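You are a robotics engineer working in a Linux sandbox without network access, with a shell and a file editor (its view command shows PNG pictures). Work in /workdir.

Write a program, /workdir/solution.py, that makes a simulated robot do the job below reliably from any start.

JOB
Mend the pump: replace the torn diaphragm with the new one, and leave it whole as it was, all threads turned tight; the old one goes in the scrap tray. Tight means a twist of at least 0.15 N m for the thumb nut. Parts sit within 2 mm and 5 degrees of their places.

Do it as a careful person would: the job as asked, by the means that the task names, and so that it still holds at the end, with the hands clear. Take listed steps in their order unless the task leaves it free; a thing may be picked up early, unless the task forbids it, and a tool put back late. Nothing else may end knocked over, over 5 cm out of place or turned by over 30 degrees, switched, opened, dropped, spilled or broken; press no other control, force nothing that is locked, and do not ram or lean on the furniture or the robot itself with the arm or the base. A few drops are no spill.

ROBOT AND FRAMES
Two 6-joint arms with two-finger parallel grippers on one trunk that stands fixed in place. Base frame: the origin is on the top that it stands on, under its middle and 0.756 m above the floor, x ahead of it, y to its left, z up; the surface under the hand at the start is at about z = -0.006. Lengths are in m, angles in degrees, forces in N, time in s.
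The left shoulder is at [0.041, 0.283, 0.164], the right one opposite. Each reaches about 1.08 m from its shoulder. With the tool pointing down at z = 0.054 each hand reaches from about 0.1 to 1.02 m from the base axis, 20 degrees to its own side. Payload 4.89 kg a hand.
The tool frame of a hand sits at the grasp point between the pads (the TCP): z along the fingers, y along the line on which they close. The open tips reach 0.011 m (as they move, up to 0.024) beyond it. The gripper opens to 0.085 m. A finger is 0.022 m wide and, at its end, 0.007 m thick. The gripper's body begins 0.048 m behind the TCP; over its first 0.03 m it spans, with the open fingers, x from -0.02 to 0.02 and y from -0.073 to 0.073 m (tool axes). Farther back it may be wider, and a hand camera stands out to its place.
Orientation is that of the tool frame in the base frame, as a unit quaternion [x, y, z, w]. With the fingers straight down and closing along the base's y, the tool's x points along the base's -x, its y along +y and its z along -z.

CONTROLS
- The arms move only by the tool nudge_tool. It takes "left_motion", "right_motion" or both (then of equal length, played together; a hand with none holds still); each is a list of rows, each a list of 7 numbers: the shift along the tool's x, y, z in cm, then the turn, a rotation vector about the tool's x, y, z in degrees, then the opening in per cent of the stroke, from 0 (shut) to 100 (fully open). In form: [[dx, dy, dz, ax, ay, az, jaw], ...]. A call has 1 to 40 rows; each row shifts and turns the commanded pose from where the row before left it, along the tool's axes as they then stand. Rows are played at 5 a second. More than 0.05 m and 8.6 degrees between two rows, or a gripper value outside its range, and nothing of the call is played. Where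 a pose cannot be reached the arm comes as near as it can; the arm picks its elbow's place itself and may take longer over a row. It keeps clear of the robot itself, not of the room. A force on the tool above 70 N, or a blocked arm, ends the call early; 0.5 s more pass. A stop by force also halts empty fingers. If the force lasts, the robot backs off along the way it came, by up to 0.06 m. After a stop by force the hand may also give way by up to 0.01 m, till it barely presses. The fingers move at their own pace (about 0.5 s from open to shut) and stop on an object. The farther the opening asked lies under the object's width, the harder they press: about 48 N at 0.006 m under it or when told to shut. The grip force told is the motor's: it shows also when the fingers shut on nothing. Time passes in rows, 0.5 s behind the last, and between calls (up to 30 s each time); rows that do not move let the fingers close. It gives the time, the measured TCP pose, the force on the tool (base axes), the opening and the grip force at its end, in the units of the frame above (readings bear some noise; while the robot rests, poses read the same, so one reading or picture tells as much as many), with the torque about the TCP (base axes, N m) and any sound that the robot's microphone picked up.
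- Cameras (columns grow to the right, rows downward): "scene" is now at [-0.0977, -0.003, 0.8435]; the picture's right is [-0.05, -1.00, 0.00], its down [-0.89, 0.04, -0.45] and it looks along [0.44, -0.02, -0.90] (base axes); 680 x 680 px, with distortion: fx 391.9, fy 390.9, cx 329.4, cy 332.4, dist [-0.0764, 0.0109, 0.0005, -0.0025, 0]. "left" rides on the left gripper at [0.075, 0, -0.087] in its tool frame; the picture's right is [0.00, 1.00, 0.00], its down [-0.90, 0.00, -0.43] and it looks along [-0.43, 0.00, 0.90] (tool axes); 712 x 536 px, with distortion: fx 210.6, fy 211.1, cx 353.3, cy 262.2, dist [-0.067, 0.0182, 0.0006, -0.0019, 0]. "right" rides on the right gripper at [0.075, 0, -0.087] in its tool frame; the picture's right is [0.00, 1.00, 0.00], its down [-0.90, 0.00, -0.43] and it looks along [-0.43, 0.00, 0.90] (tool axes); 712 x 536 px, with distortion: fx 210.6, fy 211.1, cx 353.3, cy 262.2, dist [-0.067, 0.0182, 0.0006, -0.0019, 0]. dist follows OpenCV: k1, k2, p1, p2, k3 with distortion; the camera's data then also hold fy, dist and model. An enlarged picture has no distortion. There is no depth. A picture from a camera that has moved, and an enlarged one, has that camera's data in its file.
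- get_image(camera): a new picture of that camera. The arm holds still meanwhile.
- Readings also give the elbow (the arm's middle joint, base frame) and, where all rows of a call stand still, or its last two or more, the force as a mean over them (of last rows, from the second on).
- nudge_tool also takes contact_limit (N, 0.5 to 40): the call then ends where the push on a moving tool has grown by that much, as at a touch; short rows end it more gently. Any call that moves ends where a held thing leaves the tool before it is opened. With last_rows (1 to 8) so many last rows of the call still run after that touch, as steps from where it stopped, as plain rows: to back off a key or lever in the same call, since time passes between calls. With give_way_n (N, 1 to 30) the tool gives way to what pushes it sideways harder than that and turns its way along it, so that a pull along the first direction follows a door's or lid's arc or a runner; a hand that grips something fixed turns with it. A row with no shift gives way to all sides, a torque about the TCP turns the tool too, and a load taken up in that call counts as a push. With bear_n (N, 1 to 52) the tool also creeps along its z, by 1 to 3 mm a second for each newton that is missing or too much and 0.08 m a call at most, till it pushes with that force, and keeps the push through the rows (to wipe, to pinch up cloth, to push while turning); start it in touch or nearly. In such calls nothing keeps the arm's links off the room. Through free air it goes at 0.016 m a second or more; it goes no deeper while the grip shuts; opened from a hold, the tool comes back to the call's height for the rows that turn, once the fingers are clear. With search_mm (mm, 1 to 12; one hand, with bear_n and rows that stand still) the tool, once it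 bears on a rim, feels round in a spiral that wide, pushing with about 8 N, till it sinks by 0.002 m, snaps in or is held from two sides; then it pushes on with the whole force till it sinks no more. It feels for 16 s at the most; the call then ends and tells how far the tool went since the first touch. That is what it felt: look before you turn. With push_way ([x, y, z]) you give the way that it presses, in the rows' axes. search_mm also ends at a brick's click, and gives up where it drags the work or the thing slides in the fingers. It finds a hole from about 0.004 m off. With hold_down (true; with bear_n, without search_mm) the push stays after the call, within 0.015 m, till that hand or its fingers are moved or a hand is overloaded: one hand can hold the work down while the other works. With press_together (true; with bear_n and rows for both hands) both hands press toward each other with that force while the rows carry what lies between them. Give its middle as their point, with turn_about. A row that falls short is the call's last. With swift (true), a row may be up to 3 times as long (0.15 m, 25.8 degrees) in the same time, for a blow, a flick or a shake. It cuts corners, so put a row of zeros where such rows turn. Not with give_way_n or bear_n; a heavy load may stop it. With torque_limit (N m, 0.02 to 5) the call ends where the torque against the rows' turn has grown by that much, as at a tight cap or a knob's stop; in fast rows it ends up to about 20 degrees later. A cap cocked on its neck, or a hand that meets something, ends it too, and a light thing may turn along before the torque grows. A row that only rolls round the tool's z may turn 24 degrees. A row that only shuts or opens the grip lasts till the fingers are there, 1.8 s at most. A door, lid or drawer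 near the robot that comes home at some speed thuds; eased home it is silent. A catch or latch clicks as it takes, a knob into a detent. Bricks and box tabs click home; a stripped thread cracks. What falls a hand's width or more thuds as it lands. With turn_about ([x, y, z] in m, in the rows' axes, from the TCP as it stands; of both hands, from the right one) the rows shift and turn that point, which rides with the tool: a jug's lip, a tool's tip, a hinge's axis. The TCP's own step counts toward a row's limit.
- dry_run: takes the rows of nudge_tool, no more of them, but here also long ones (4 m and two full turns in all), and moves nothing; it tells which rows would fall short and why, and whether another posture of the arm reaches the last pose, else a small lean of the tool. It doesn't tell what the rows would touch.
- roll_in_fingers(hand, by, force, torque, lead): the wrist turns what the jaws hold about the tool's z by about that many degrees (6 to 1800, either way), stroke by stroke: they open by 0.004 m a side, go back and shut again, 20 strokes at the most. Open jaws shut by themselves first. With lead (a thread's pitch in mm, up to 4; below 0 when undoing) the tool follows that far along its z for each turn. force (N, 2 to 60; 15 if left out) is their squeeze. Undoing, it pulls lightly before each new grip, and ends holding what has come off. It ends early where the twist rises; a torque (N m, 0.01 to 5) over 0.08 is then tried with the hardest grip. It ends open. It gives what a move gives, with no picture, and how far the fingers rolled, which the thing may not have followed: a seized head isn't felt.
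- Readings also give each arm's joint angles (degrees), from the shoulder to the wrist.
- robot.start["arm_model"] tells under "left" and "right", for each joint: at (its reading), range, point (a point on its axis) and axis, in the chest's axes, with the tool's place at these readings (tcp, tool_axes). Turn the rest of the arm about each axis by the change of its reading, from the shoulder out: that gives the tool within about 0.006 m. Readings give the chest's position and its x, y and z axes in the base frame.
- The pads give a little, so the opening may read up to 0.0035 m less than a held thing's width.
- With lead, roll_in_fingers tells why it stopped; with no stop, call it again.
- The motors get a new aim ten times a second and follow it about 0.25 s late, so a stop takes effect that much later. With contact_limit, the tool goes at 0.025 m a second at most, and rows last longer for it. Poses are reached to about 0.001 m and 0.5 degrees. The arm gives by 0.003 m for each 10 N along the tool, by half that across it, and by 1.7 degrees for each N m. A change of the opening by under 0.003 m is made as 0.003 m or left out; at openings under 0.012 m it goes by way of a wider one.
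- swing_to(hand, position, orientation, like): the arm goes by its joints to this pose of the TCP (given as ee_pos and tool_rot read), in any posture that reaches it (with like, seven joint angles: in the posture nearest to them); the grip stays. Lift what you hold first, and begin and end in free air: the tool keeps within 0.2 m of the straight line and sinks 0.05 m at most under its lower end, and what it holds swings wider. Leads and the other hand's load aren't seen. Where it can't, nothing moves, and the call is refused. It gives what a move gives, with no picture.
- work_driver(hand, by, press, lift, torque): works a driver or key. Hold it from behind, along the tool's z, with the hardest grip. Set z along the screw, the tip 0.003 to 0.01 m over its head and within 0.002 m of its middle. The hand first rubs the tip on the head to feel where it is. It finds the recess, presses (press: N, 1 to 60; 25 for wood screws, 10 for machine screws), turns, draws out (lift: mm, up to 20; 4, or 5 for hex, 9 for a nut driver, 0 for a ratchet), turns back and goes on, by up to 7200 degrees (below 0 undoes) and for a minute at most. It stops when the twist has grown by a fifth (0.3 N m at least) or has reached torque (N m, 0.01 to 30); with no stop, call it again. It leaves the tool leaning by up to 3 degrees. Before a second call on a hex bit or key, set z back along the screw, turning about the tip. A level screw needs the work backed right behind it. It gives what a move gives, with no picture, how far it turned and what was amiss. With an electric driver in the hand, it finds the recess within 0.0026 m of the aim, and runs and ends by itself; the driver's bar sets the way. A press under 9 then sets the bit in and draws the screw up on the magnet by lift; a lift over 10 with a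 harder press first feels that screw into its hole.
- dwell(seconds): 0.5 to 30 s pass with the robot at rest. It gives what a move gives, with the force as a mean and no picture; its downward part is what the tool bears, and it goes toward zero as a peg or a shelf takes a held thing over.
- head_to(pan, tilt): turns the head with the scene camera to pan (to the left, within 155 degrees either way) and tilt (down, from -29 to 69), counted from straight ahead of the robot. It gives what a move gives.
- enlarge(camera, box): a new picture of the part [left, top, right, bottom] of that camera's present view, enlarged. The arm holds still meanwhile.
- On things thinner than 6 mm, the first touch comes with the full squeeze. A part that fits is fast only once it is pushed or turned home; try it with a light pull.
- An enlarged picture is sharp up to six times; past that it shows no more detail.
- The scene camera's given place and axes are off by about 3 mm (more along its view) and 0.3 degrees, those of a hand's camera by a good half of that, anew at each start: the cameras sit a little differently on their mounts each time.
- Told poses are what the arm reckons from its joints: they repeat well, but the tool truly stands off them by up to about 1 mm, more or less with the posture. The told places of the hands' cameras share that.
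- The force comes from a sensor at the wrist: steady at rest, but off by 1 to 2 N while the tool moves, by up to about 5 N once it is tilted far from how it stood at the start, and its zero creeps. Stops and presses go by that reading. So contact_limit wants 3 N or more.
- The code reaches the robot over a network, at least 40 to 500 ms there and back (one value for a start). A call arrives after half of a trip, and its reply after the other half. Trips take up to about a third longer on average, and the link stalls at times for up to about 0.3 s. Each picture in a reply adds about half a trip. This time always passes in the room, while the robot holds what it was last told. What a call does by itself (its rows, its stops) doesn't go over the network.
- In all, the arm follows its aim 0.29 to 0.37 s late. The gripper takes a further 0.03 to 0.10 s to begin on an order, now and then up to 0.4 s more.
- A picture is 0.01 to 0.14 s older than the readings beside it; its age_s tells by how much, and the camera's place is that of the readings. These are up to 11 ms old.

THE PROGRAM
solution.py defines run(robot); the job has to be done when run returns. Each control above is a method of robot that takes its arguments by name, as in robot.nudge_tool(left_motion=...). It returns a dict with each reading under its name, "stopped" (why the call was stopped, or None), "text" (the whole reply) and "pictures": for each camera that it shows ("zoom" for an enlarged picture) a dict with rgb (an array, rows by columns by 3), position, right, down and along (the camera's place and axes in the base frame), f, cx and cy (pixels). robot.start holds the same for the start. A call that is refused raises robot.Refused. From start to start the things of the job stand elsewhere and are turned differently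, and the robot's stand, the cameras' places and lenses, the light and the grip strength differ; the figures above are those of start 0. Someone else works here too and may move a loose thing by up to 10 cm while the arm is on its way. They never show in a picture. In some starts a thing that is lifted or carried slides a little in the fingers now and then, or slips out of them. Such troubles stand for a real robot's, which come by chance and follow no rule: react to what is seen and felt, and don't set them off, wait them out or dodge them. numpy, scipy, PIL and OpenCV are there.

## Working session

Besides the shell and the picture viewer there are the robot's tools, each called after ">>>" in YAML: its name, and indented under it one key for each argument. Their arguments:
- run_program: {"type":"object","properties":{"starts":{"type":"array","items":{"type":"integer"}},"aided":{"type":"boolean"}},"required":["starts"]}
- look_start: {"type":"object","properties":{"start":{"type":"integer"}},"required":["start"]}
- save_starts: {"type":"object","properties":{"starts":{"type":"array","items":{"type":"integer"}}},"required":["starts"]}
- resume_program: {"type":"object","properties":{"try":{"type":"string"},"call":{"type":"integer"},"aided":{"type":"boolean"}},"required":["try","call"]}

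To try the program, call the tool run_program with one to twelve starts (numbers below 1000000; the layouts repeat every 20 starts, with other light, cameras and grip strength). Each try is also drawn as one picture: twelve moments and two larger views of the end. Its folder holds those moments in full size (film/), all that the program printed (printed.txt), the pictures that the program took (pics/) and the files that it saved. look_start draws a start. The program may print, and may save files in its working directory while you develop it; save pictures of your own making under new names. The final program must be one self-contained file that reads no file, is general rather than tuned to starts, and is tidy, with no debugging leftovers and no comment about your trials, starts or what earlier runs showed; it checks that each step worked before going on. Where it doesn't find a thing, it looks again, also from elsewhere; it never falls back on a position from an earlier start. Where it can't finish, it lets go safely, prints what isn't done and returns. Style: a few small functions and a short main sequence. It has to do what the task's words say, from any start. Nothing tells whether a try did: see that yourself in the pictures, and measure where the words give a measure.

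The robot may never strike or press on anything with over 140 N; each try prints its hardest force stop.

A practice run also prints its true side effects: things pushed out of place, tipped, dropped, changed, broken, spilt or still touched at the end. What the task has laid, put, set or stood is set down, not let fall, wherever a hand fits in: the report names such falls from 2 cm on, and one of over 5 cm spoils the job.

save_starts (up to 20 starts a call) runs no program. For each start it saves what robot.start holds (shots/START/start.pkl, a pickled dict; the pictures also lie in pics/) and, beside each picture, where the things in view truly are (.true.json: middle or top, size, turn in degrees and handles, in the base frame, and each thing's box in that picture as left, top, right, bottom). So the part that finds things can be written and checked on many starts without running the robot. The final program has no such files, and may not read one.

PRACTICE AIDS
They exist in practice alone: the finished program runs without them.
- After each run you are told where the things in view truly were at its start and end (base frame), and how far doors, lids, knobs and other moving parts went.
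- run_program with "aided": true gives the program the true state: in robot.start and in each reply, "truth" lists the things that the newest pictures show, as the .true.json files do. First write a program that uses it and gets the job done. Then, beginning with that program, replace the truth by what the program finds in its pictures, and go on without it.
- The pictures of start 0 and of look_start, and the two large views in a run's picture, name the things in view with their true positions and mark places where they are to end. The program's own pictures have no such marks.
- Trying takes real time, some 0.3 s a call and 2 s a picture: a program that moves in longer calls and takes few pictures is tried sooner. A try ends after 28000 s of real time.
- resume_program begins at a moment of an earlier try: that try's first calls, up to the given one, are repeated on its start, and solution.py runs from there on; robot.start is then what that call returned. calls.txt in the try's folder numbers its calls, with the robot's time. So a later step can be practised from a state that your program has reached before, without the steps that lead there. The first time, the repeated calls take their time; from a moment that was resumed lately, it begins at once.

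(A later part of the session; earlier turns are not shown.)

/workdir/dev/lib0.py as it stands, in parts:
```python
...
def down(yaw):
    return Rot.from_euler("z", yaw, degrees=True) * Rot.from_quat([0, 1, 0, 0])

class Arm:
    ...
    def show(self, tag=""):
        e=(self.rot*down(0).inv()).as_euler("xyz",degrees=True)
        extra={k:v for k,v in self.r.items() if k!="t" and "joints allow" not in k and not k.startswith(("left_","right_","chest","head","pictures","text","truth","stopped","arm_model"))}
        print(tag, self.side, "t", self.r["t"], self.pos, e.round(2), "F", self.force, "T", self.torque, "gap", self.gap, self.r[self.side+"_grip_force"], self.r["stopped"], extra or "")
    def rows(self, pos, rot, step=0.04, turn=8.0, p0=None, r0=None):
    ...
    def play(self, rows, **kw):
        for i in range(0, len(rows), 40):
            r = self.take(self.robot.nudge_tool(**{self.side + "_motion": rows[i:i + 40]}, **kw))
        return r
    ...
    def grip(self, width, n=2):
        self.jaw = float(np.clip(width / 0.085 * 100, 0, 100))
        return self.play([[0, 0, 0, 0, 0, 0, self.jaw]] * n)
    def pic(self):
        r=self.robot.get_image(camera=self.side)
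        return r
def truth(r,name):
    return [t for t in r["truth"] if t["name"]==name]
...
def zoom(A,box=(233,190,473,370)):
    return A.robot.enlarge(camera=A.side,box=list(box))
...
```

View /tmp/m.png

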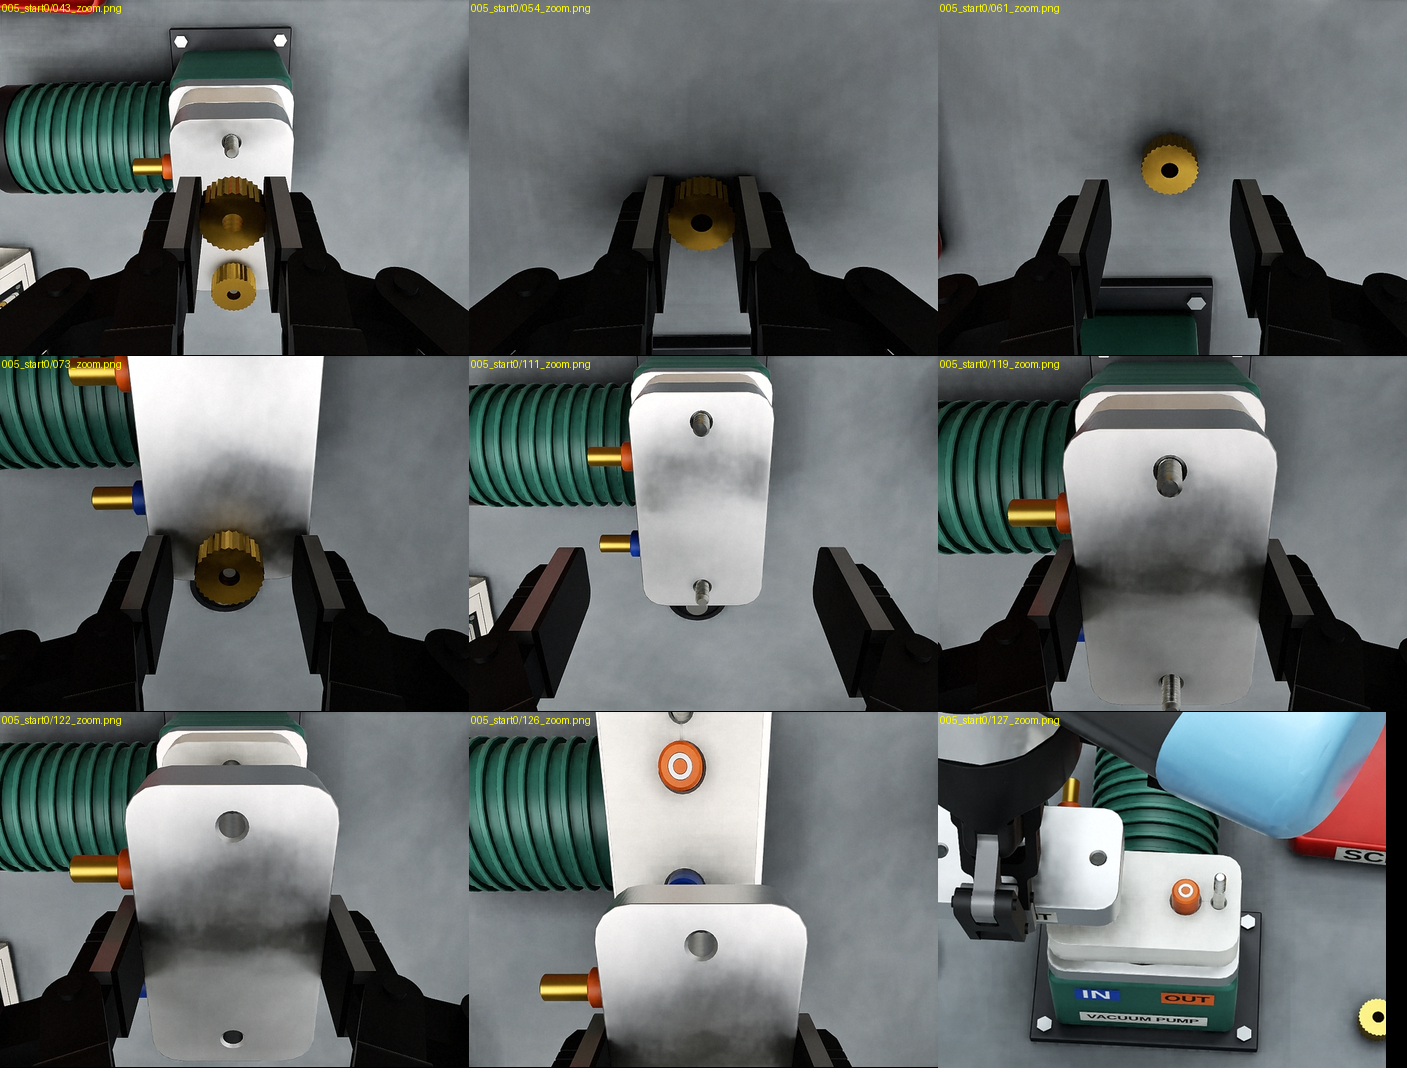

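```bash
cd /workdir && tail -18 runs/005_start0/calls.txt | tr '\n' ';'
cat >> dev/lib0.py <<'EOF'
import builtins
def print(*a):
    with open("log.txt","a") as f: builtins.print(*a,file=f)
def tr(r,names=None):
    for t in r["truth"]:
        if t["name"] not in("scrap","leaflet","scrap tray") and (names is None or any(n in t["name"] for n in names)): print("      ",t["name"],t["centre"],t["size"],t["yaw"],t["tilt"],t["foot_top_z"])
class Arm2(Arm):
    def __init__(s,robot,side):
        super().__init__(robot,side); s.sync()
    def sync(s): s.cp=s.pos.copy(); s.cr=s.rot
    def go(s,pos,rot=None,step=0.04,still=0,**kw):
        rot=s.cr if rot is None else rot
        r=s.play(s.rows(pos,rot,step,p0=s.cp,r0=s.cr)+[[0,0,0,0,0,0,s.jaw]]*still,**kw)
        if r["stopped"] or kw.get("bear_n"): s.cp=np.array([pos[0],pos[1],s.pos[2]]); s.cr=rot
        else: s.cp=np.array(pos,float); s.cr=rot
        return r
EOF
cat > dev/e4.py <<'EOF'
def run(robot):
    R=Arm2(robot,"right"); D=down(84)
    c=np.array([0.2355,-0.0022,0]); Z=np.array([0,0,1.])
    R.jaw=85
    R.go(c+Z*0.109,D,step=0.01,still=2); R.show(); zoom(R,(233,170,473,400))
    R.grip(0.046); R.show("grip stack"); R.pic()
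    for z in (0.111,0.115,0.13,0.17):
        R.go(c+Z*z,step=0.005,still=2); R.show("lift"); tr(R.r,["plate","cover"])
    tr(zoom(R,(203,170,503,420)))
    s=np.array([0.24,-0.27,0])
    R.go(s+Z*0.17,step=0.03); R.go(s+Z*0.035,step=0.03); R.go(s+Z*0.01,step=0.002,contact_limit=8); R.show("set")
    R.grip(0.075); R.go(s+Z*0.09,still=2); tr(zoom(R,(233,150,473,330)))
    R.jaw=45
    R.go(s+Z*0.18); R.go(c+Z*0.16,still=2); tr(zoom(R,(233,170,473,350)))
    R.go(c+Z*0.108,step=0.01,still=2); R.show(); zoom(R); R.grip(0.010); R.show("grip dia")
    for z in (0.110,0.113,0.13,0.17):
        R.go(c+Z*z,step=0.005,still=2); R.show("lift"); tr(R.r,["torn"])
    tr(zoom(R),["torn"])
    t=np.array([0.352,-0.16,0])
    R.go(t+Z*0.17); R.go(t+Z*0.045); R.go(t+Z*0.01,step=0.002,contact_limit=4); R.show("set"); R.grip(0.04)
    R.go(t+Z*0.07,still=2); tr(zoom(R,(233,150,473,330)),["torn"])
    R.go(t+Z*0.18); R.go(c+Z*0.18); R.go(c+Z*0.16,still=2); zoom(R,(233,170,473,350))
    n=np.array([0.256,0.145,0])
    R.go(n+Z*0.18,down(0)); R.go(n+Z*0.07,still=2); tr(zoom(R,(233,150,473,330)),["new"])
    R.go(n+Z*0.024,step=0.01,still=2); R.show(); R.grip(0.010); R.show("grip new")
    R.go(n+Z*0.18); R.go(c+Z*0.18,D,still=2); tr(zoom(R),["new"])
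    R.go(c+Z*0.12,step=0.01); R.go(c+Z*0.095,step=0.002,contact_limit=6,still=2); R.show("seat"); tr(zoom(R),["new"])
    R.grip(0.04); R.go(c+Z*0.16,still=2); tr(zoom(R,(233,170,473,350)),["new"])
    R.jaw=85; R.go(s+Z*0.18); R.go(s+Z*0.06); R.go(s+Z*0.021,step=0.01); R.grip(0.046); R.show("grip stack")
    R.go(s+Z*0.17,step=0.03); R.go(c+Z*0.17,step=0.03,still=2); tr(R.pic(),["plate","cover"])
    R.go(c+Z*0.10,step=0.004,contact_limit=10); R.show("seat stack"); tr(R.pic(),["plate","cover"])
EOF
cat dev/lib0.py dev/e4.py > solution.py
```

```text
92 528.3 s nudge_tool;93 528.5 s get_image;94 528.7 s enlarge;95 531.2 s nudge_tool;96 532.5 s nudge_tool;97 533.7 s nudge_tool;98 535.0 s nudge_tool;99 535.1 s enlarge;100 537.3 s nudge_tool;101 537.4 s get_image;102 537.6 s enlarge;103 540.7 s nudge_tool;104 540.9 s get_image;105 541.1 s enlarge;106 542.4 s nudge_tool;107 542.6 s get_image;108 542.8 s enlarge;109 543.2 s enlarge;
```

>>> resume_program:
  try: "005_start0"
  call: 92
  aided: true

```text
start 0: the program ran to its end; ended at 626 s after 59 calls; force stops 0; side effects: none; picture: runs/006_start0/film.png
truly, at the start (base frame, m): new diaphragm middle [0.256, 0.145, 0.002], turned 3.0 degrees; valve plate middle [0.236, -0.002, 0.093], turned -96.0 degrees; head cover middle [0.245, -0.003, 0.114], turned -96.0 degrees; thumb nut middle [0.239, 0.035, 0.13], turned -96.0 degrees; thumb nut middle [0.232, -0.04, 0.13], turned -96.0 degrees; scrap top [0.352, -0.16, -0.002], turned -100.0 degrees; leaflet middle [0.565, 0.295, 0.126], turned -101.0 degrees; scrap tray middle [0.352, -0.16, 0.006], turned -100.0 degrees
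truly, at the end (base frame, m): new diaphragm middle [0.256, 0.145, 0.002], turned 3.0 degrees; valve plate middle [0.233, -0.268, 0.005], turned -101.0 degrees; head cover middle [0.241, -0.269, 0.026], turned -101.0 degrees; thumb nut middle [0.199, -0.191, 0.0], turned -90.0 degrees; thumb nut middle [0.201, -0.13, 0.0], turned -95.0 degrees; torn diaphragm middle [0.236, -0.002, 0.085], turned -96.0 degrees; scrap top [0.352, -0.16, -0.002], turned -100.0 degrees; scrap tray middle [0.352, -0.16, 0.006], turned -100.0 degrees; leaflet middle [0.565, 0.295, 0.126], turned -101.0 degrees
```

```bash
cd /workdir; D=$(ls -d runs/* | tail -1); ls $D; cut -c1-170 $D/log.txt | head -100; ls $D/pics/*.png | xargs -n1 basename | tr '\n' ' '
```

```text
calls.txt
film
film.png
log.txt
pics
printed.txt
solution.py
 right t 531.1 [ 0.2357 -0.0022  0.1081] [ 0.32  0.02 84.  ] F [-0.2 -0.3  0.7] T [ 0.04 -0.02  0.  ] gap 0.0724 0.0 None 
grip stack right t 533.5 [ 0.2357 -0.0024  0.1084] [ 0.32  0.02 84.  ] F [-0.4 -1.5  0.4] T [ 0.12 -0.06  0.01] gap 0.0539 47.5 None 
lift right t 535.2 [ 0.2358 -0.0024  0.1092] [ 0.32  0.02 84.  ] F [-0.3 -0.1 -4. ] T [ 0.01 -0.04 -0.01] gap 0.0539 47.1 None 
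       valve plate [0.236, -0.003, 0.093] [0.098, 0.054, 0.022] -96.0 0 [0.082, 0.104]
       head cover [0.245, -0.004, 0.114] [0.098, 0.073, 0.02] -96.0 0 [0.104, 0.124]
lift right t 536.6 [ 0.2358 -0.0024  0.1129] [ 0.32  0.02 84.  ] F [-0.2 -0.1 -4.4] T [ 0.01 -0.03 -0.01] gap 0.0539 47.6 None 
       valve plate [0.236, -0.003, 0.097] [0.098, 0.054, 0.022] -96.0 0 [0.086, 0.108]
       head cover [0.245, -0.004, 0.118] [0.098, 0.073, 0.02] -96.0 0 [0.108, 0.128]
lift right t 538.5 [ 0.2357 -0.0019  0.1294] [ 0.32  0.02 84.  ] F [-0.3  0.2 -4.6] T [-0.02 -0.04 -0.01] gap 0.0539 47.0 None 
       valve plate [0.236, -0.002, 0.114] [0.098, 0.054, 0.022] -96.0 0 [0.103, 0.125]
       head cover [0.245, -0.003, 0.135] [0.098, 0.073, 0.02] -96.0 0 [0.125, 0.145]
lift right t 541.5 [ 0.2357 -0.0022  0.1692] [ 0.32  0.02 84.  ] F [-0.3 -0.4 -4.6] T [ 0.06 -0.04  0.  ] gap 0.0539 47.4 None 
       valve plate [0.236, -0.002, 0.153] [0.098, 0.054, 0.022] -96.0 0 [0.142, 0.164]
       head cover [0.245, -0.003, 0.174] [0.098, 0.073, 0.02] -96.0 0 [0.164, 0.184]
       new diaphragm [0.256, 0.145, 0.002] [0.052, 0.052, 0.018] 3.0 0 [-0.006, 0.011]
       valve plate [0.236, -0.002, 0.153] [0.098, 0.054, 0.022] -96.0 0 [0.142, 0.164]
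       head cover [0.245, -0.003, 0.174] [0.098, 0.073, 0.02] -96.0 0 [0.164, 0.184]
       thumb nut [0.199, -0.191, 0.0] [0.022, 0.022, 0.013] -90.0 0 [-0.006, 0.007]
       thumb nut [0.201, -0.13, 0.0] [0.022, 0.022, 0.013] -95.0 0 [-0.006, 0.007]
set right t 549.6 [ 0.2388 -0.2695  0.0436] [ 0.16  0.01 84.  ] F [-0.2  0.3 -4.3] T [-0.05 -0.03 -0.01] gap 0.0539 47.2 None 
       new diaphragm [0.256, 0.145, 0.002] [0.052, 0.052, 0.018] 3.0 0 [-0.006, 0.011]
       valve plate [0.233, -0.268, 0.005] [0.098, 0.054, 0.022] -101.0 0 [-0.006, 0.016]
       head cover [0.241, -0.269, 0.026] [0.098, 0.073, 0.02] -101.0 0 [0.016, 0.036]
       thumb nut [0.199, -0.191, 0.0] [0.022, 0.022, 0.013] -90.0 0 [-0.006, 0.007]
       thumb nut [0.201, -0.13, 0.0] [0.022, 0.022, 0.013] -95.0 0 [-0.006, 0.007]
       new diaphragm [0.256, 0.145, 0.002] [0.052, 0.052, 0.018] 3.0 0 [-0.006, 0.011]
       valve plate [0.233, -0.268, 0.005] [0.098, 0.054, 0.022] -101.0 0 [-0.006, 0.016]
       head cover [0.241, -0.269, 0.026] [0.098, 0.073, 0.02] -101.0 0 [0.016, 0.036]
       thumb nut [0.199, -0.191, 0.0] [0.022, 0.022, 0.013] -90.0 0 [-0.006, 0.007]
       thumb nut [0.201, -0.13, 0.0] [0.022, 0.022, 0.013] -95.0 0 [-0.006, 0.007]
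       torn diaphragm [0.236, -0.002, 0.085] [0.052, 0.052, 0.018] -96.0 0 [0.077, 0.094]
 right t 559.6 [ 0.2359 -0.0015  0.1406] [ 0.16  0.01 83.84] F [-0.6  0.3  0.9] T [-0.04 -0.09  0.01] gap 0.0388 0.0 None 
grip dia right t 561.5 [ 0.2358 -0.0015  0.1407] [ 0.16  0.01 83.84] F [-0.6  0.2  1. ] T [-0.03 -0.09  0.  ] gap 0.0091 0.1 None 
lift right t 563.0 [ 0.2359 -0.0013  0.1427] [ 0.16  0.01 83.84] F [-0.6  0.3  0.4] T [-0.05 -0.08  0.01] gap 0.0091 0.1 None 
       torn diaphragm [0.236, -0.002, 0.085] [0.052, 0.052, 0.018] -96.0 0 [0.077, 0.094]
lift right t 564.4 [ 0.2358 -0.0017  0.1455] [ 0.16  0.01 83.84] F [-0.5  0.1  0.1] T [-0.02 -0.07  0.01] gap 0.0091 0.0 None 
       torn diaphragm [0.236, -0.002, 0.085] [0.052, 0.052, 0.018] -96.0 0 [0.077, 0.094]
lift right t 566.4 [ 0.2358 -0.0015  0.162 ] [ 0.16  0.01 83.84] F [-0.5  0.1  0. ] T [-0.03 -0.07 -0.02] gap 0.0091 0.0 None 
       torn diaphragm [0.236, -0.002, 0.085] [0.052, 0.052, 0.018] -96.0 0 [0.077, 0.094]
lift right t 569.5 [ 0.2357 -0.0016  0.2022] [ 0.16  0.01 83.84] F [-0.5  0.   0.1] T [ 0.   -0.07 -0.01] gap 0.0091 0.1 None 
       torn diaphragm [0.236, -0.002, 0.085] [0.052, 0.052, 0.018] -96.0 0 [0.077, 0.094]
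       torn diaphragm [0.236, -0.002, 0.085] [0.052, 0.052, 0.018] -96.0 0 [0.077, 0.094]
set right t 577.6 [ 0.352  -0.1597  0.0429] [ 0.16  0.01 83.92] F [-0.8 -0.2  1.3] T [ 0.02 -0.12  0.  ] gap 0.0091 0.0 None 
       new diaphragm [0.256, 0.145, 0.002] [0.052, 0.052, 0.018] 3.0 0 [-0.006, 0.011]
 right t 593.3 [0.256  0.1458 0.0564] [-0.12  0.23 -0.23] F [-0.5 -0.2  1.2] T [ 0.03 -0.07  0.  ] gap 0.0403 0.0 None 
grip new right t 594.8 [0.256  0.1458 0.0564] [-0.12  0.23 -0.23] F [-0.4 -0.3  1.1] T [ 0.04 -0.07  0.  ] gap 0.0105 0.0 None 
       new diaphragm [0.256, 0.145, 0.002] [0.052, 0.052, 0.018] 3.0 0 [-0.006, 0.011]
seat right t 606.0 [ 0.2362 -0.0012  0.1279] [ 0.24  0.09 83.84] F [-0.1 -0.1  1.2] T [ 0.   -0.02  0.  ] gap 0.0105 0.2 None 
       new diaphragm [0.256, 0.145, 0.002] [0.052, 0.052, 0.018] 3.0 0 [-0.006, 0.011]
       new diaphragm [0.256, 0.145, 0.002] [0.052, 0.052, 0.018] 3.0 0 [-0.006, 0.011]
grip stack right t 616.2 [ 0.2397 -0.2689  0.057 ] [ 0.56  0.11 83.84] F [-0.3  0.1  7.2] T [0.04 0.15 0.03] gap 0.0465 0.9 None 
       valve plate [0.233, -0.268, 0.005] [0.098, 0.054, 0.022] -101.0 0 [-0.006, 0.016]
       head cover [0.241, -0.269, 0.026] [0.098, 0.073, 0.02] -101.0 0 [0.016, 0.036]
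seat stack right t 625.8 [ 0.2357 -0.0021  0.1333] [ 0.24  0.09 83.84] F [-0.2  0.   1. ] T [ 0.   -0.03  0.  ] gap 0.0465 0.0 None 
       valve plate [0.233, -0.268, 0.005] [0.098, 0.054, 0.022] -101.0 0 [-0.006, 0.016]
       head cover [0.241, -0.269, 0.026] [0.098, 0.073, 0.02] -101.0 0 [0.016, 0.036]
113_zoom.png 115_right.png 120_zoom.png 127_zoom.png 130_zoom.png 132_zoom.png 138_zoom.png 145_zoom.png 149_zoom.png 152_zoom.png 157_zoom.png 161_zoom.png 164_zoom.png 171_right.png 173_right.png 
```

```bash
cd /workdir && cat > dev/e5.py <<'EOF'
def longrows(A,wps):
    p,r=A.pos,A.rot; out=[]
    for q,yaw in wps:
        r2=down(yaw)
        out.append([*map(float,r.inv().apply(np.array(q)-p)*100),*map(float,np.degrees((r.inv()*r2).as_rotvec())),A.jaw])
        p,r=np.array(q),r2
    return out
def run(robot):
    import time
    R=Arm2(robot,"right"); L=Arm2(robot,"left")
    R.jaw=L.jaw=65
    r=robot.dry_run(right_motion=longrows(R,[([0.24,-0.27,0.17],84),([0.24,-0.27,0.035],84)])); print(r)
    r=robot.dry_run(right_motion=longrows(R,[([0.3,-0.2,0.17],84),([0.3,-0.2,0.035],84)])); print(r)
    L.go([0.3,0.75,0.42],down(0)); L.show()
    R.go([0.35,-0.1,0.25],down(0)); R.show()
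    robot.get_image(camera="scene")
    res={}
    for yaw in (90,0,-90,179):
        print("right yaw",yaw,time.time())
        for x in np.arange(0.32,0.03,-0.04):
            line=""
            for y in np.arange(0.3,-0.36,-0.05):
                r=robot.dry_run(right_motion=longrows(R,[([0.35,-0.1,0.2],yaw),([max(x,0.3),y,0.2],yaw),([x,y,0.2],yaw),([x,y,0.02],yaw)]))
                res[(yaw,round(x,2),round(y,2))]=r["text"]
                line+=" #" if "short" in r["text"] and "row" in r["text"] and "by" in r["text"] else " ."
            print("%.2f"%x,line)
    pickle.dump(res,open("res.pkl","wb"))
EOF
cat dev/lib0.py dev/e5.py > solution.py
```

```text
(no output)
```

>>> run_program:
  starts: [0]
  aided: true

```text
start 0: the program ran to its end; ended at 73 s after 453 calls; force stops 0; side effects: none; picture: runs/007_start0/film.png
truly, at the start (base frame, m): new diaphragm middle [0.256, 0.145, 0.002], turned 3.0 degrees; valve plate middle [0.236, -0.002, 0.093], turned -96.0 degrees; head cover middle [0.245, -0.003, 0.114], turned -96.0 degrees; thumb nut middle [0.239, 0.035, 0.13], turned -96.0 degrees; thumb nut middle [0.232, -0.04, 0.13], turned -96.0 degrees; scrap top [0.352, -0.16, -0.002], turned -100.0 degrees; leaflet middle [0.565, 0.295, 0.126], turned -101.0 degrees; scrap tray middle [0.352, -0.16, 0.006], turned -100.0 degrees
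truly, at the end (base frame, m): new diaphragm middle [0.256, 0.145, 0.002], turned 3.0 degrees; valve plate middle [0.236, -0.002, 0.093], turned -96.0 degrees; head cover middle [0.245, -0.003, 0.114], turned -96.0 degrees; thumb nut middle [0.239, 0.035, 0.13], turned -96.0 degrees; thumb nut middle [0.232, -0.04, 0.13], turned -96.0 degrees; scrap top [0.352, -0.16, -0.002], turned -100.0 degrees; scrap tray middle [0.352, -0.16, 0.006], turned -100.0 degrees
```

```bash
cd /workdir; D=$(ls -d runs/* | tail -1); cut -c1-500 $D/log.txt | head -100
```

```text
{'stopped': None, 'text': "right hand would fall short: row 2 (row 2: the arm would meet the robot's body; short by 0.01 m and 0.0 degrees; no clear posture reaches the last pose from here; it does with the tool turned by [-2.0, -15.0, 0.0] degrees about the base axes)", 'right hand would fall short': "row 2 (row 2: the arm would meet the robot's body; short by 0.01 m and 0.0 degrees; no clear posture reaches the last pose from here; it does with the tool turned by [-2.0, -15.0, 0.0] degrees abo
{'stopped': None, 'text': 'every row is in reach', 'every row is in reach': '', 'truth': [{'name': 'new diaphragm', 'centre': [0.256, 0.145, 0.002], 'size': [0.052, 0.052, 0.018], 'yaw': 3.0, 'tilt': 0, 'foot_top_z': [-0.006, 0.011]}, {'name': 'valve plate', 'centre': [0.236, -0.002, 0.093], 'size': [0.098, 0.054, 0.022], 'yaw': -96.0, 'tilt': 0, 'foot_top_z': [0.082, 0.104]}, {'name': 'head cover', 'centre': [0.245, -0.003, 0.114], 'size': [0.098, 0.073, 0.02], 'yaw': -96.0, 'tilt': 0, 'foot_to
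 left t 4.1 [0.2992 0.7497 0.4199] [-0.11 -0.11  0.  ] F [-0.1 -0.5  0.1] T [ 0.07 -0.03  0.01] gap 0.0553 0.1 None 
 right t 6.1 [ 0.3502 -0.1004  0.2497] [-0.11 -0.23  0.  ] F [ 0.2 -0.1  0.1] T [0.03 0.03 0.  ] gap 0.0553 0.0 None 
right yaw 90 1799014510.8374934
0.32  # . . . . . . . . . . . . .
0.28  # # . . . . . . . . . . # #
0.24  # # . . . . . . . . . # # #
0.20  # # # . . . . . . . . # # #
0.16  # # # . . . . . . . # # # #
0.12  # # # . . . . . . . # # # #
0.08  # # # . . # # # . . # # # #
0.04  # # # . # # # # . . # # # #
right yaw 0 1799014530.9980044
0.32  # . . . . . . . . . . . . .
0.28  # # . . . . . . . . . . # #
0.24  # # . . . . . . . . . # # #
0.20  # # # . . . . . . . . # # #
0.16  # # # . . . . . . . # # # #
0.12  # # # . . . . . . . # # # #
0.08  # # # . . . # . . . # # # #
0.04  # # # . # # # # . . # # # #
right yaw -90 1799014550.9964404
0.32  # . . . . . . . . . . . . .
0.28  # # . . . . . . . . . . # #
0.24  # # # . . . . . . . . # # #
0.20  # # # . . . . . . . . # # #
0.16  # # # . . . . . . . # # # #
0.12  # # # . . . . . . . # # # #
0.08  # # # . . # # # . . # # # #
0.04  # # # . # # # # . . # # # #
right yaw 179 1799014571.1403737
0.32  . . . . . . . . . . . . # #
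0.28  # # . . . . . . . . . . # #
0.24  # # . . . . . . . . . # # #
0.20  # # # . . . . . . . . # # #
0.16  # # # . . . . . . . # # # #
0.12  # # # . . . . . . . # # # #
0.08  # # # . . . . . . . # # # #
0.04  # # # . # # # # . . # # # #
```

```bash
cd /workdir && cat > dev/e6.py <<'EOF'
def longrows(A,wps):
    p,r=A.pos,A.rot; out=[]
    for q,r2 in wps:
        out.append([*map(float,r.inv().apply(np.array(q)-p)*100),*map(float,np.degrees((r.inv()*r2).as_rotvec())),A.jaw])
        p,r=np.array(q),r2
    return out
def run(robot):
    R=Arm2(robot,"right"); L=Arm2(robot,"left")
    R.jaw=45
    R.go([0.35,-0.1,0.25],down(0)); R.show()
    for ang,rad in ((40,0.45),(70,0.45),(95,0.45),(120,0.45)):
        a=np.radians(ang)
        L.go([0.06+rad*np.cos(a),0.42+rad*np.sin(a),0.42],down(ang)); L.show(); print(L.r["left_joint angles"],L.r["left_elbow"])
        if ang==95: robot.get_image(camera="scene")
        for x in np.arange(0.326,0.03,-0.05):
            line=""
            for yaw,lean in ((90,0),(0,0),(90,20)):
                for y in np.arange(0.358,0.14,-0.05):
                    D=down(yaw)*Rot.from_euler("y",-lean,degrees=True)
                    r=robot.dry_run(right_motion=longrows(R,[([0.35,0.1,0.2],D),([x,y,0.15],D),([x,y,0.02],D)]))
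                    line+=" ." if "every row" in r["text"] else " #"
                line+="  |"
            print("%.2f"%x,line)
EOF
cat dev/lib0.py dev/e6.py > solution.py
```

```text
(no output)
```

>>> run_program:
  starts: [17]
  aided: true

```text
start 17: the program ran to its end; ended at 150 s after 366 calls; force stops 0; side effects: none; picture: runs/008_start17/film.png
truly, at the start (base frame, m): new diaphragm middle [0.126, 0.258, 0.009], turned 110.0 degrees; valve plate middle [0.233, 0.034, 0.099], turned -87.0 degrees; head cover middle [0.242, 0.035, 0.12], turned -87.0 degrees; thumb nut middle [0.231, 0.072, 0.136], turned -87.0 degrees; thumb nut middle [0.235, -0.004, 0.136], turned -87.0 degrees; scrap top [0.188, -0.18, 0.004], turned -103.0 degrees; leaflet middle [0.428, 0.366, 0.132], turned -79.0 degrees
truly, at the end (base frame, m): new diaphragm middle [0.126, 0.258, 0.009], turned 110.0 degrees; valve plate middle [0.233, 0.034, 0.099], turned -87.0 degrees; head cover middle [0.242, 0.035, 0.12], turned -87.0 degrees; thumb nut middle [0.231, 0.072, 0.136], turned -87.0 degrees; thumb nut middle [0.235, -0.004, 0.136], turned -87.0 degrees; scrap top [0.188, -0.18, 0.004], turned -103.0 degrees; scrap tray middle [0.188, -0.18, 0.012], turned -103.0 degrees
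```

```bash
cd /workdir; D=$(ls -d runs/* | tail -1); cut -c1-300 $D/log.txt | head -100; ls $D/pics
cat > dev/e7.py <<'EOF'
def run(robot):
    R=Arm2(robot,"right"); L=Arm2(robot,"left"); Z=np.array([0,0,1.])
    last={}
    def watch(tag,held=False):
        for t in R.r["truth"]:
            if t["name"] in("new diaphragm","scrap tray"):
                c=np.array(t["centre"]); k=t["name"]
                if held and k[0]=="n": c=R.rot.inv().apply(c-R.pos); k="held"; last.pop("new diaphragm",None)
                v=np.r_[c*1000,t["tilt"]]
                if k not in last or np.abs(v-last[k]).max()>1.9: print(tag,R.r["t"],k,v.round(0),"z",R.pos[2],"gap",R.gap); last[k]=v
        extra=[k for k in R.r if not k.startswith(("left","right","chest","head","pictures","text","truth","t","stopped")) or "reach" in k]
        if extra or (R.r["stopped"] and "as much" not in R.r["stopped"]): print(tag,R.r["stopped"],{k:R.r[k] for k in extra})
    watch("start")
    L.go([0.42,0.55,0.42],down(20)); L.go([0.2,0.85,0.42],down(70))
    R.jaw=45
    R.go([0.35,-0.1,0.3],down(0)); watch("a")
    for rep in range(4):
        for i in range(2):
            t=truth(R.r,"new diaphragm")[0]; n=np.array(t["centre"]); n[2]=t["foot_top_z"][0]
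            R.go(n+Z*0.2,down(90)); watch("over")
        if t["tilt"]>10: return
        R.go(n+Z*0.07); watch("near")
        R.go(n+Z*0.031,step=0.01,contact_limit=10); watch("at"); R.grip(0.010); watch("grip",True)
        if R.gap>0.013:
            for q in (n+Z*0.06,n+Z*0.12,n+Z*0.2,[0.3,-0.15,0.2],[0.4,-0.15,0.2],n+Z*0.2,n+Z*0.05):
                R.go(q,step=0.03); watch("carry",True)
                if R.gap<0.013: break
            else:
                R.go(n+Z*0.02,step=0.004,contact_limit=4); watch("set",True)
        R.grip(0.04); R.go([*R.pos[:2],0.2]); watch("off")
EOF
cat dev/lib0.py dev/e7.py > solution.py
```

```text
 right t 1.9 [ 0.35   -0.0999  0.2493] [ 0.   -0.11  0.  ] F [ 0.  -0.3 -0.5] T [0.06 0.01 0.01] gap 0.0384 0.1 None 
 left t 5.3 [0.4042 0.7094 0.4199] [-0.15 -0.07 39.99] F [-0.2  0.3 -0.1] T [-0.03 -0.05 -0.01] gap 0.0851 0.0 None 
[-57.5, -7.5, 0.0, 86.2, 78.8, 89.8, -17.5] [0.0359, 0.369, 0.5852]
0.33  . . . . .  | # # . . .  | . . . . .  |
0.28  # # # . .  | # # # . .  | # # . . .  |
0.23  # # # # .  | # # # # .  | # # # . .  |
0.18  # # # # .  | # # # # .  | # # # . .  |
0.13  # # # # .  | # # # # .  | # # # . .  |
0.08  # # # . .  | # # # . .  | # # . . .  |
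 left t 41.8 [0.2138 0.8431 0.4201] [-0.19  0.13 69.89] F [-0.2  0.  -0.1] T [ 0.01 -0.02 -0.04] gap 0.0851 0.1 None 
[-87.4, -7.3, 0.0, 86.0, 78.5, 89.9, -17.6] [0.064, 0.366, 0.5859]
0.33  # . . . .  | # . . . .  | # . . . .  |
0.28  # # . . .  | # # . . .  | # . . . .  |
0.23  # # . . .  | # # # . .  | # # . . .  |
0.18  # # . . .  | # # # . .  | # # . . .  |
0.13  # # . . .  | # # . . .  | # . . . .  |
0.08  # # . . .  | # # . . .  | # # . . .  |
 left t 78.7 [0.0217 0.8682 0.42  ] [ 0.17  0.16 94.78] F [-0.4 -0.1 -0.3] T [ 0.03 -0.05  0.  ] gap 0.0851 0.1 None 
[-112.1, -7.4, 0.0, 86.1, 78.7, 90.2, -17.2] [0.0869, 0.3719, 0.5861]
0.33  . . . . .  | . . . . .  | . . . . .  |
0.28  . . . . .  | # . . . .  | . . . . .  |
0.23  # . . . .  | # . . . .  | . . . . .  |
0.18  # . . . .  | # . . . .  | # . . . .  |
0.13  # # . . .  | # # . . .  | # . . . .  |
0.08  # # . . .  | # # . . .  | # # . . .  |
 left t 115.5 [-0.1638  0.8089  0.4201] [ -0.14  -0.21 120.  ] F [-0.2  0.1 -0.3] T [ 0.01 -0.02 -0.02] gap 0.0851 0.1 None 
[-137.4, -7.7, 0.0, 86.4, 78.9, 89.7, -17.5] [0.1069, 0.387, 0.585]
0.33  . . . . .  | . . . . .  | . . . . .  |
0.28  . . . . .  | . . . . .  | . . . . .  |
0.23  . . . . .  | . . . . .  | . . . . .  |
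0.18  # . . . .  | # . . . .  | # . . . .  |
0.13  # # . . .  | # # . . .  | # . . . .  |
0.08  # # . . .  | # # . . .  | # # . . .  |
000_left.json
000_left.png
000_right.json
000_right.png
000_scene.json
000_scene.png
199_scene.json
199_scene.png
```

>>> run_program:
  starts: [1,2,4,5,6,14,20,21]
  aided: true

```text
start 1: the program ran to its end; ended at 113 s after 63 calls; force stops 0; side effects: none; picture: runs/009_start1/film.png
truly, at the start (base frame, m): new diaphragm middle [0.222, 0.043, 0.001], turned -175.0 degrees; valve plate middle [0.251, -0.108, 0.091], turned -94.0 degrees; head cover middle [0.26, -0.108, 0.112], turned -94.0 degrees; thumb nut middle [0.254, -0.07, 0.129], turned -94.0 degrees; thumb nut middle [0.248, -0.145, 0.129], turned -94.0 degrees; scrap top [0.322, -0.368, -0.004], turned -119.0 degrees; leaflet middle [0.446, 0.216, 0.125], turned -88.0 degrees; scrap tray middle [0.322, -0.368, 0.005], turned -119.0 degrees
truly, at the end (base frame, m): new diaphragm middle [0.22, 0.043, 0.001], turned -174.0 degrees; valve plate middle [0.251, -0.108, 0.091], turned -94.0 degrees; head cover middle [0.26, -0.108, 0.112], turned -94.0 degrees; thumb nut middle [0.254, -0.07, 0.129], turned -94.0 degrees; thumb nut middle [0.248, -0.145, 0.129], turned -94.0 degrees; scrap top [0.322, -0.368, -0.004], turned -119.0 degrees; leaflet middle [0.446, 0.216, 0.125], turned -88.0 degrees

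start 2: the program ran to its end; ended at 107 s after 63 calls; force stops 0; side effects: none; picture: runs/009_start2/film.png
truly, at the start (base frame, m): new diaphragm middle [0.359, 0.085, 0.008], turned 107.0 degrees; valve plate middle [0.256, -0.019, 0.098], turned -88.0 degrees; head cover middle [0.266, -0.019, 0.119], turned -88.0 degrees; thumb nut middle [0.255, 0.019, 0.136], turned -88.0 degrees; thumb nut middle [0.257, -0.057, 0.136], turned -88.0 degrees; scrap top [0.301, -0.202, 0.003], turned -63.0 degrees; leaflet middle [0.573, 0.278, 0.132], turned -79.0 degrees
truly, at the end (base frame, m): new diaphragm middle [0.357, 0.086, 0.008], turned 106.0 degrees; valve plate middle [0.256, -0.019, 0.098], turned -88.0 degrees; head cover middle [0.266, -0.019, 0.119], turned -88.0 degrees; thumb nut middle [0.255, 0.019, 0.136], turned -88.0 degrees; thumb nut middle [0.257, -0.057, 0.136], turned -88.0 degrees; scrap top [0.301, -0.202, 0.003], turned -63.0 degrees; leaflet middle [0.573, 0.278, 0.132], turned -79.0 degrees; scrap tray middle [0.301, -0.202, 0.012], turned -63.0 degrees

start 4: the program ran to its end; ended at 115 s after 63 calls; force stops 0; side effects: none; picture: runs/009_start4/film.png
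truly, at the start (base frame, m): new diaphragm middle [0.368, 0.155, 0.004], turned 153.0 degrees; valve plate middle [0.223, 0.03, 0.094], turned -96.0 degrees; head cover middle [0.233, 0.029, 0.115], turned -96.0 degrees; thumb nut middle [0.227, 0.068, 0.132], turned -96.0 degrees; thumb nut middle [0.219, -0.008, 0.132], turned -96.0 degrees; scrap top [0.323, -0.151, -0.001], turned -58.0 degrees; leaflet middle [0.579, 0.188, 0.128], turned -101.0 degrees; scrap tray middle [0.323, -0.151, 0.008], turned -58.0 degrees
truly, at the end (base frame, m): new diaphragm middle [0.367, 0.154, 0.004], turned 152.0 degrees; valve plate middle [0.223, 0.03, 0.094], turned -96.0 degrees; head cover middle [0.233, 0.029, 0.115], turned -96.0 degrees; thumb nut middle [0.227, 0.068, 0.132], turned -96.0 degrees; thumb nut middle [0.219, -0.008, 0.132], turned -96.0 degrees; scrap top [0.323, -0.151, -0.001], turned -58.0 degrees; leaflet middle [0.579, 0.188, 0.128], turned -101.0 degrees; scrap tray middle [0.323, -0.151, 0.008], turned -58.0 degrees

start 5: the program ran to its end; ended at 109 s after 63 calls; force stops 0; side effects: none; picture: runs/009_start5/film.png
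truly, at the start (base frame, m): new diaphragm middle [0.228, 0.121, 0.008], turned 128.0 degrees; valve plate middle [0.158, -0.002, 0.098], turned -93.0 degrees; head cover middle [0.168, -0.003, 0.119], turned -93.0 degrees; thumb nut middle [0.16, 0.036, 0.136], turned -93.0 degrees; thumb nut middle [0.156, -0.04, 0.136], turned -93.0 degrees; scrap top [0.068, -0.189, 0.003], turned -70.0 degrees; leaflet middle [0.476, 0.171, 0.132], turned -79.0 degrees
truly, at the end (base frame, m): new diaphragm middle [0.228, 0.12, 0.008], turned 124.0 degrees; valve plate middle [0.158, -0.002, 0.098], turned -93.0 degrees; head cover middle [0.168, -0.003, 0.119], turned -93.0 degrees; thumb nut middle [0.16, 0.036, 0.136], turned -93.0 degrees; thumb nut middle [0.156, -0.04, 0.136], turned -93.0 degrees; scrap top [0.068, -0.189, 0.003], turned -70.0 degrees; leaflet middle [0.476, 0.171, 0.132], turned -79.0 degrees; scrap tray middle [0.068, -0.189, 0.012], turned -70.0 degrees

start 6: the program ran to its end; ended at 112 s after 63 calls; force stops 0; side effects: none; picture: runs/009_start6/film.png
truly, at the start (base frame, m): new diaphragm middle [0.278, 0.201, 0.004], turned -82.0 degrees; valve plate middle [0.224, 0.016, 0.094], turned -97.0 degrees; head cover middle [0.234, 0.015, 0.115], turned -97.0 degrees; thumb nut middle [0.229, 0.054, 0.132], turned -97.0 degrees; thumb nut middle [0.22, -0.022, 0.132], turned -97.0 degrees; scrap top [0.35, -0.218, -0.001], turned -129.0 degrees; leaflet middle [0.501, 0.322, 0.128], turned -82.0 degrees; scrap tray middle [0.35, -0.218, 0.008], turned -129.0 degrees
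truly, at the end (base frame, m): new diaphragm middle [0.274, 0.203, 0.004], turned -82.0 degrees; valve plate middle [0.224, 0.016, 0.094], turned -97.0 degrees; head cover middle [0.234, 0.015, 0.115], turned -97.0 degrees; thumb nut middle [0.229, 0.054, 0.132], turned -97.0 degrees; thumb nut middle [0.22, -0.022, 0.132], turned -97.0 degrees; scrap top [0.35, -0.218, -0.001], turned -129.0 degrees; leaflet middle [0.501, 0.322, 0.128], turned -82.0 degrees

start 14: the program ran to its end; ended at 112 s after 63 calls; force stops 0; side effects: none; picture: runs/009_start14/film.png
truly, at the start (base frame, m): new diaphragm middle [0.159, -0.105, 0.002], turned 59.0 degrees; valve plate middle [0.18, 0.024, 0.092], turned -89.0 degrees; head cover middle [0.189, 0.024, 0.113], turned -89.0 degrees; thumb nut middle [0.179, 0.062, 0.13], turned -89.0 degrees; thumb nut middle [0.181, -0.014, 0.13], turned -89.0 degrees; scrap top [0.322, -0.126, -0.003], turned -56.0 degrees; leaflet middle [0.384, 0.374, 0.126], turned -106.0 degrees; scrap tray middle [0.322, -0.126, 0.006], turned -56.0 degrees
truly, at the end (base frame, m): new diaphragm middle [0.158, -0.105, 0.002], turned 59.0 degrees; valve plate middle [0.18, 0.024, 0.092], turned -89.0 degrees; head cover middle [0.189, 0.024, 0.113], turned -89.0 degrees; thumb nut middle [0.179, 0.062, 0.13], turned -89.0 degrees; thumb nut middle [0.181, -0.014, 0.13], turned -89.0 degrees; scrap top [0.322, -0.126, -0.003], turned -56.0 degrees; scrap tray middle [0.322, -0.126, 0.006], turned -56.0 degrees

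start 20: the program ran to its end; ended at 96 s after 56 calls; force stops 0; side effects: none; picture: runs/009_start20/film.png
truly, at the start (base frame, m): new diaphragm middle [0.256, 0.145, 0.006], turned 3.0 degrees; valve plate middle [0.236, -0.002, 0.096], turned -96.0 degrees; head cover middle [0.245, -0.003, 0.117], turned -96.0 degrees; thumb nut middle [0.239, 0.035, 0.134], turned -96.0 degrees; thumb nut middle [0.232, -0.04, 0.134], turned -96.0 degrees; scrap top [0.352, -0.16, 0.001], turned -100.0 degrees; leaflet middle [0.565, 0.295, 0.13], turned -101.0 degrees; scrap tray middle [0.352, -0.16, 0.01], turned -100.0 degrees
truly, at the end (base frame, m): new diaphragm middle [0.256, 0.144, 0.006], turned 9.0 degrees; valve plate middle [0.236, -0.002, 0.096], turned -96.0 degrees; head cover middle [0.245, -0.003, 0.117], turned -96.0 degrees; thumb nut middle [0.239, 0.035, 0.134], turned -96.0 degrees; thumb nut middle [0.232, -0.04, 0.134], turned -96.0 degrees; scrap top [0.352, -0.16, 0.001], turned -100.0 degrees; leaflet middle [0.565, 0.295, 0.13], turned -101.0 degrees; scrap tray middle [0.352, -0.16, 0.01], turned -100.0 degrees

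start 21: the program ran to its end; ended at 119 s after 63 calls; force stops 0; side effects: none; picture: runs/009_start21/film.png
truly, at the start (base frame, m): new diaphragm middle [0.222, 0.043, 0.002], turned -175.0 degrees; valve plate middle [0.251, -0.108, 0.092], turned -94.0 degrees; head cover middle [0.26, -0.108, 0.113], turned -94.0 degrees; thumb nut middle [0.254, -0.07, 0.13], turned -94.0 degrees; thumb nut middle [0.248, -0.145, 0.13], turned -94.0 degrees; scrap top [0.322, -0.368, -0.003], turned -119.0 degrees; leaflet middle [0.446, 0.216, 0.126], turned -88.0 degrees
truly, at the end (base frame, m): new diaphragm middle [0.22, 0.043, 0.002], turned -174.0 degrees; valve plate middle [0.251, -0.108, 0.092], turned -94.0 degrees; head cover middle [0.26, -0.108, 0.113], turned -94.0 degrees; thumb nut middle [0.254, -0.07, 0.13], turned -94.0 degrees; thumb nut middle [0.248, -0.145, 0.13], turned -94.0 degrees; scrap top [0.322, -0.368, -0.003], turned -119.0 degrees; leaflet middle [0.446, 0.216, 0.126], turned -88.0 degrees
```

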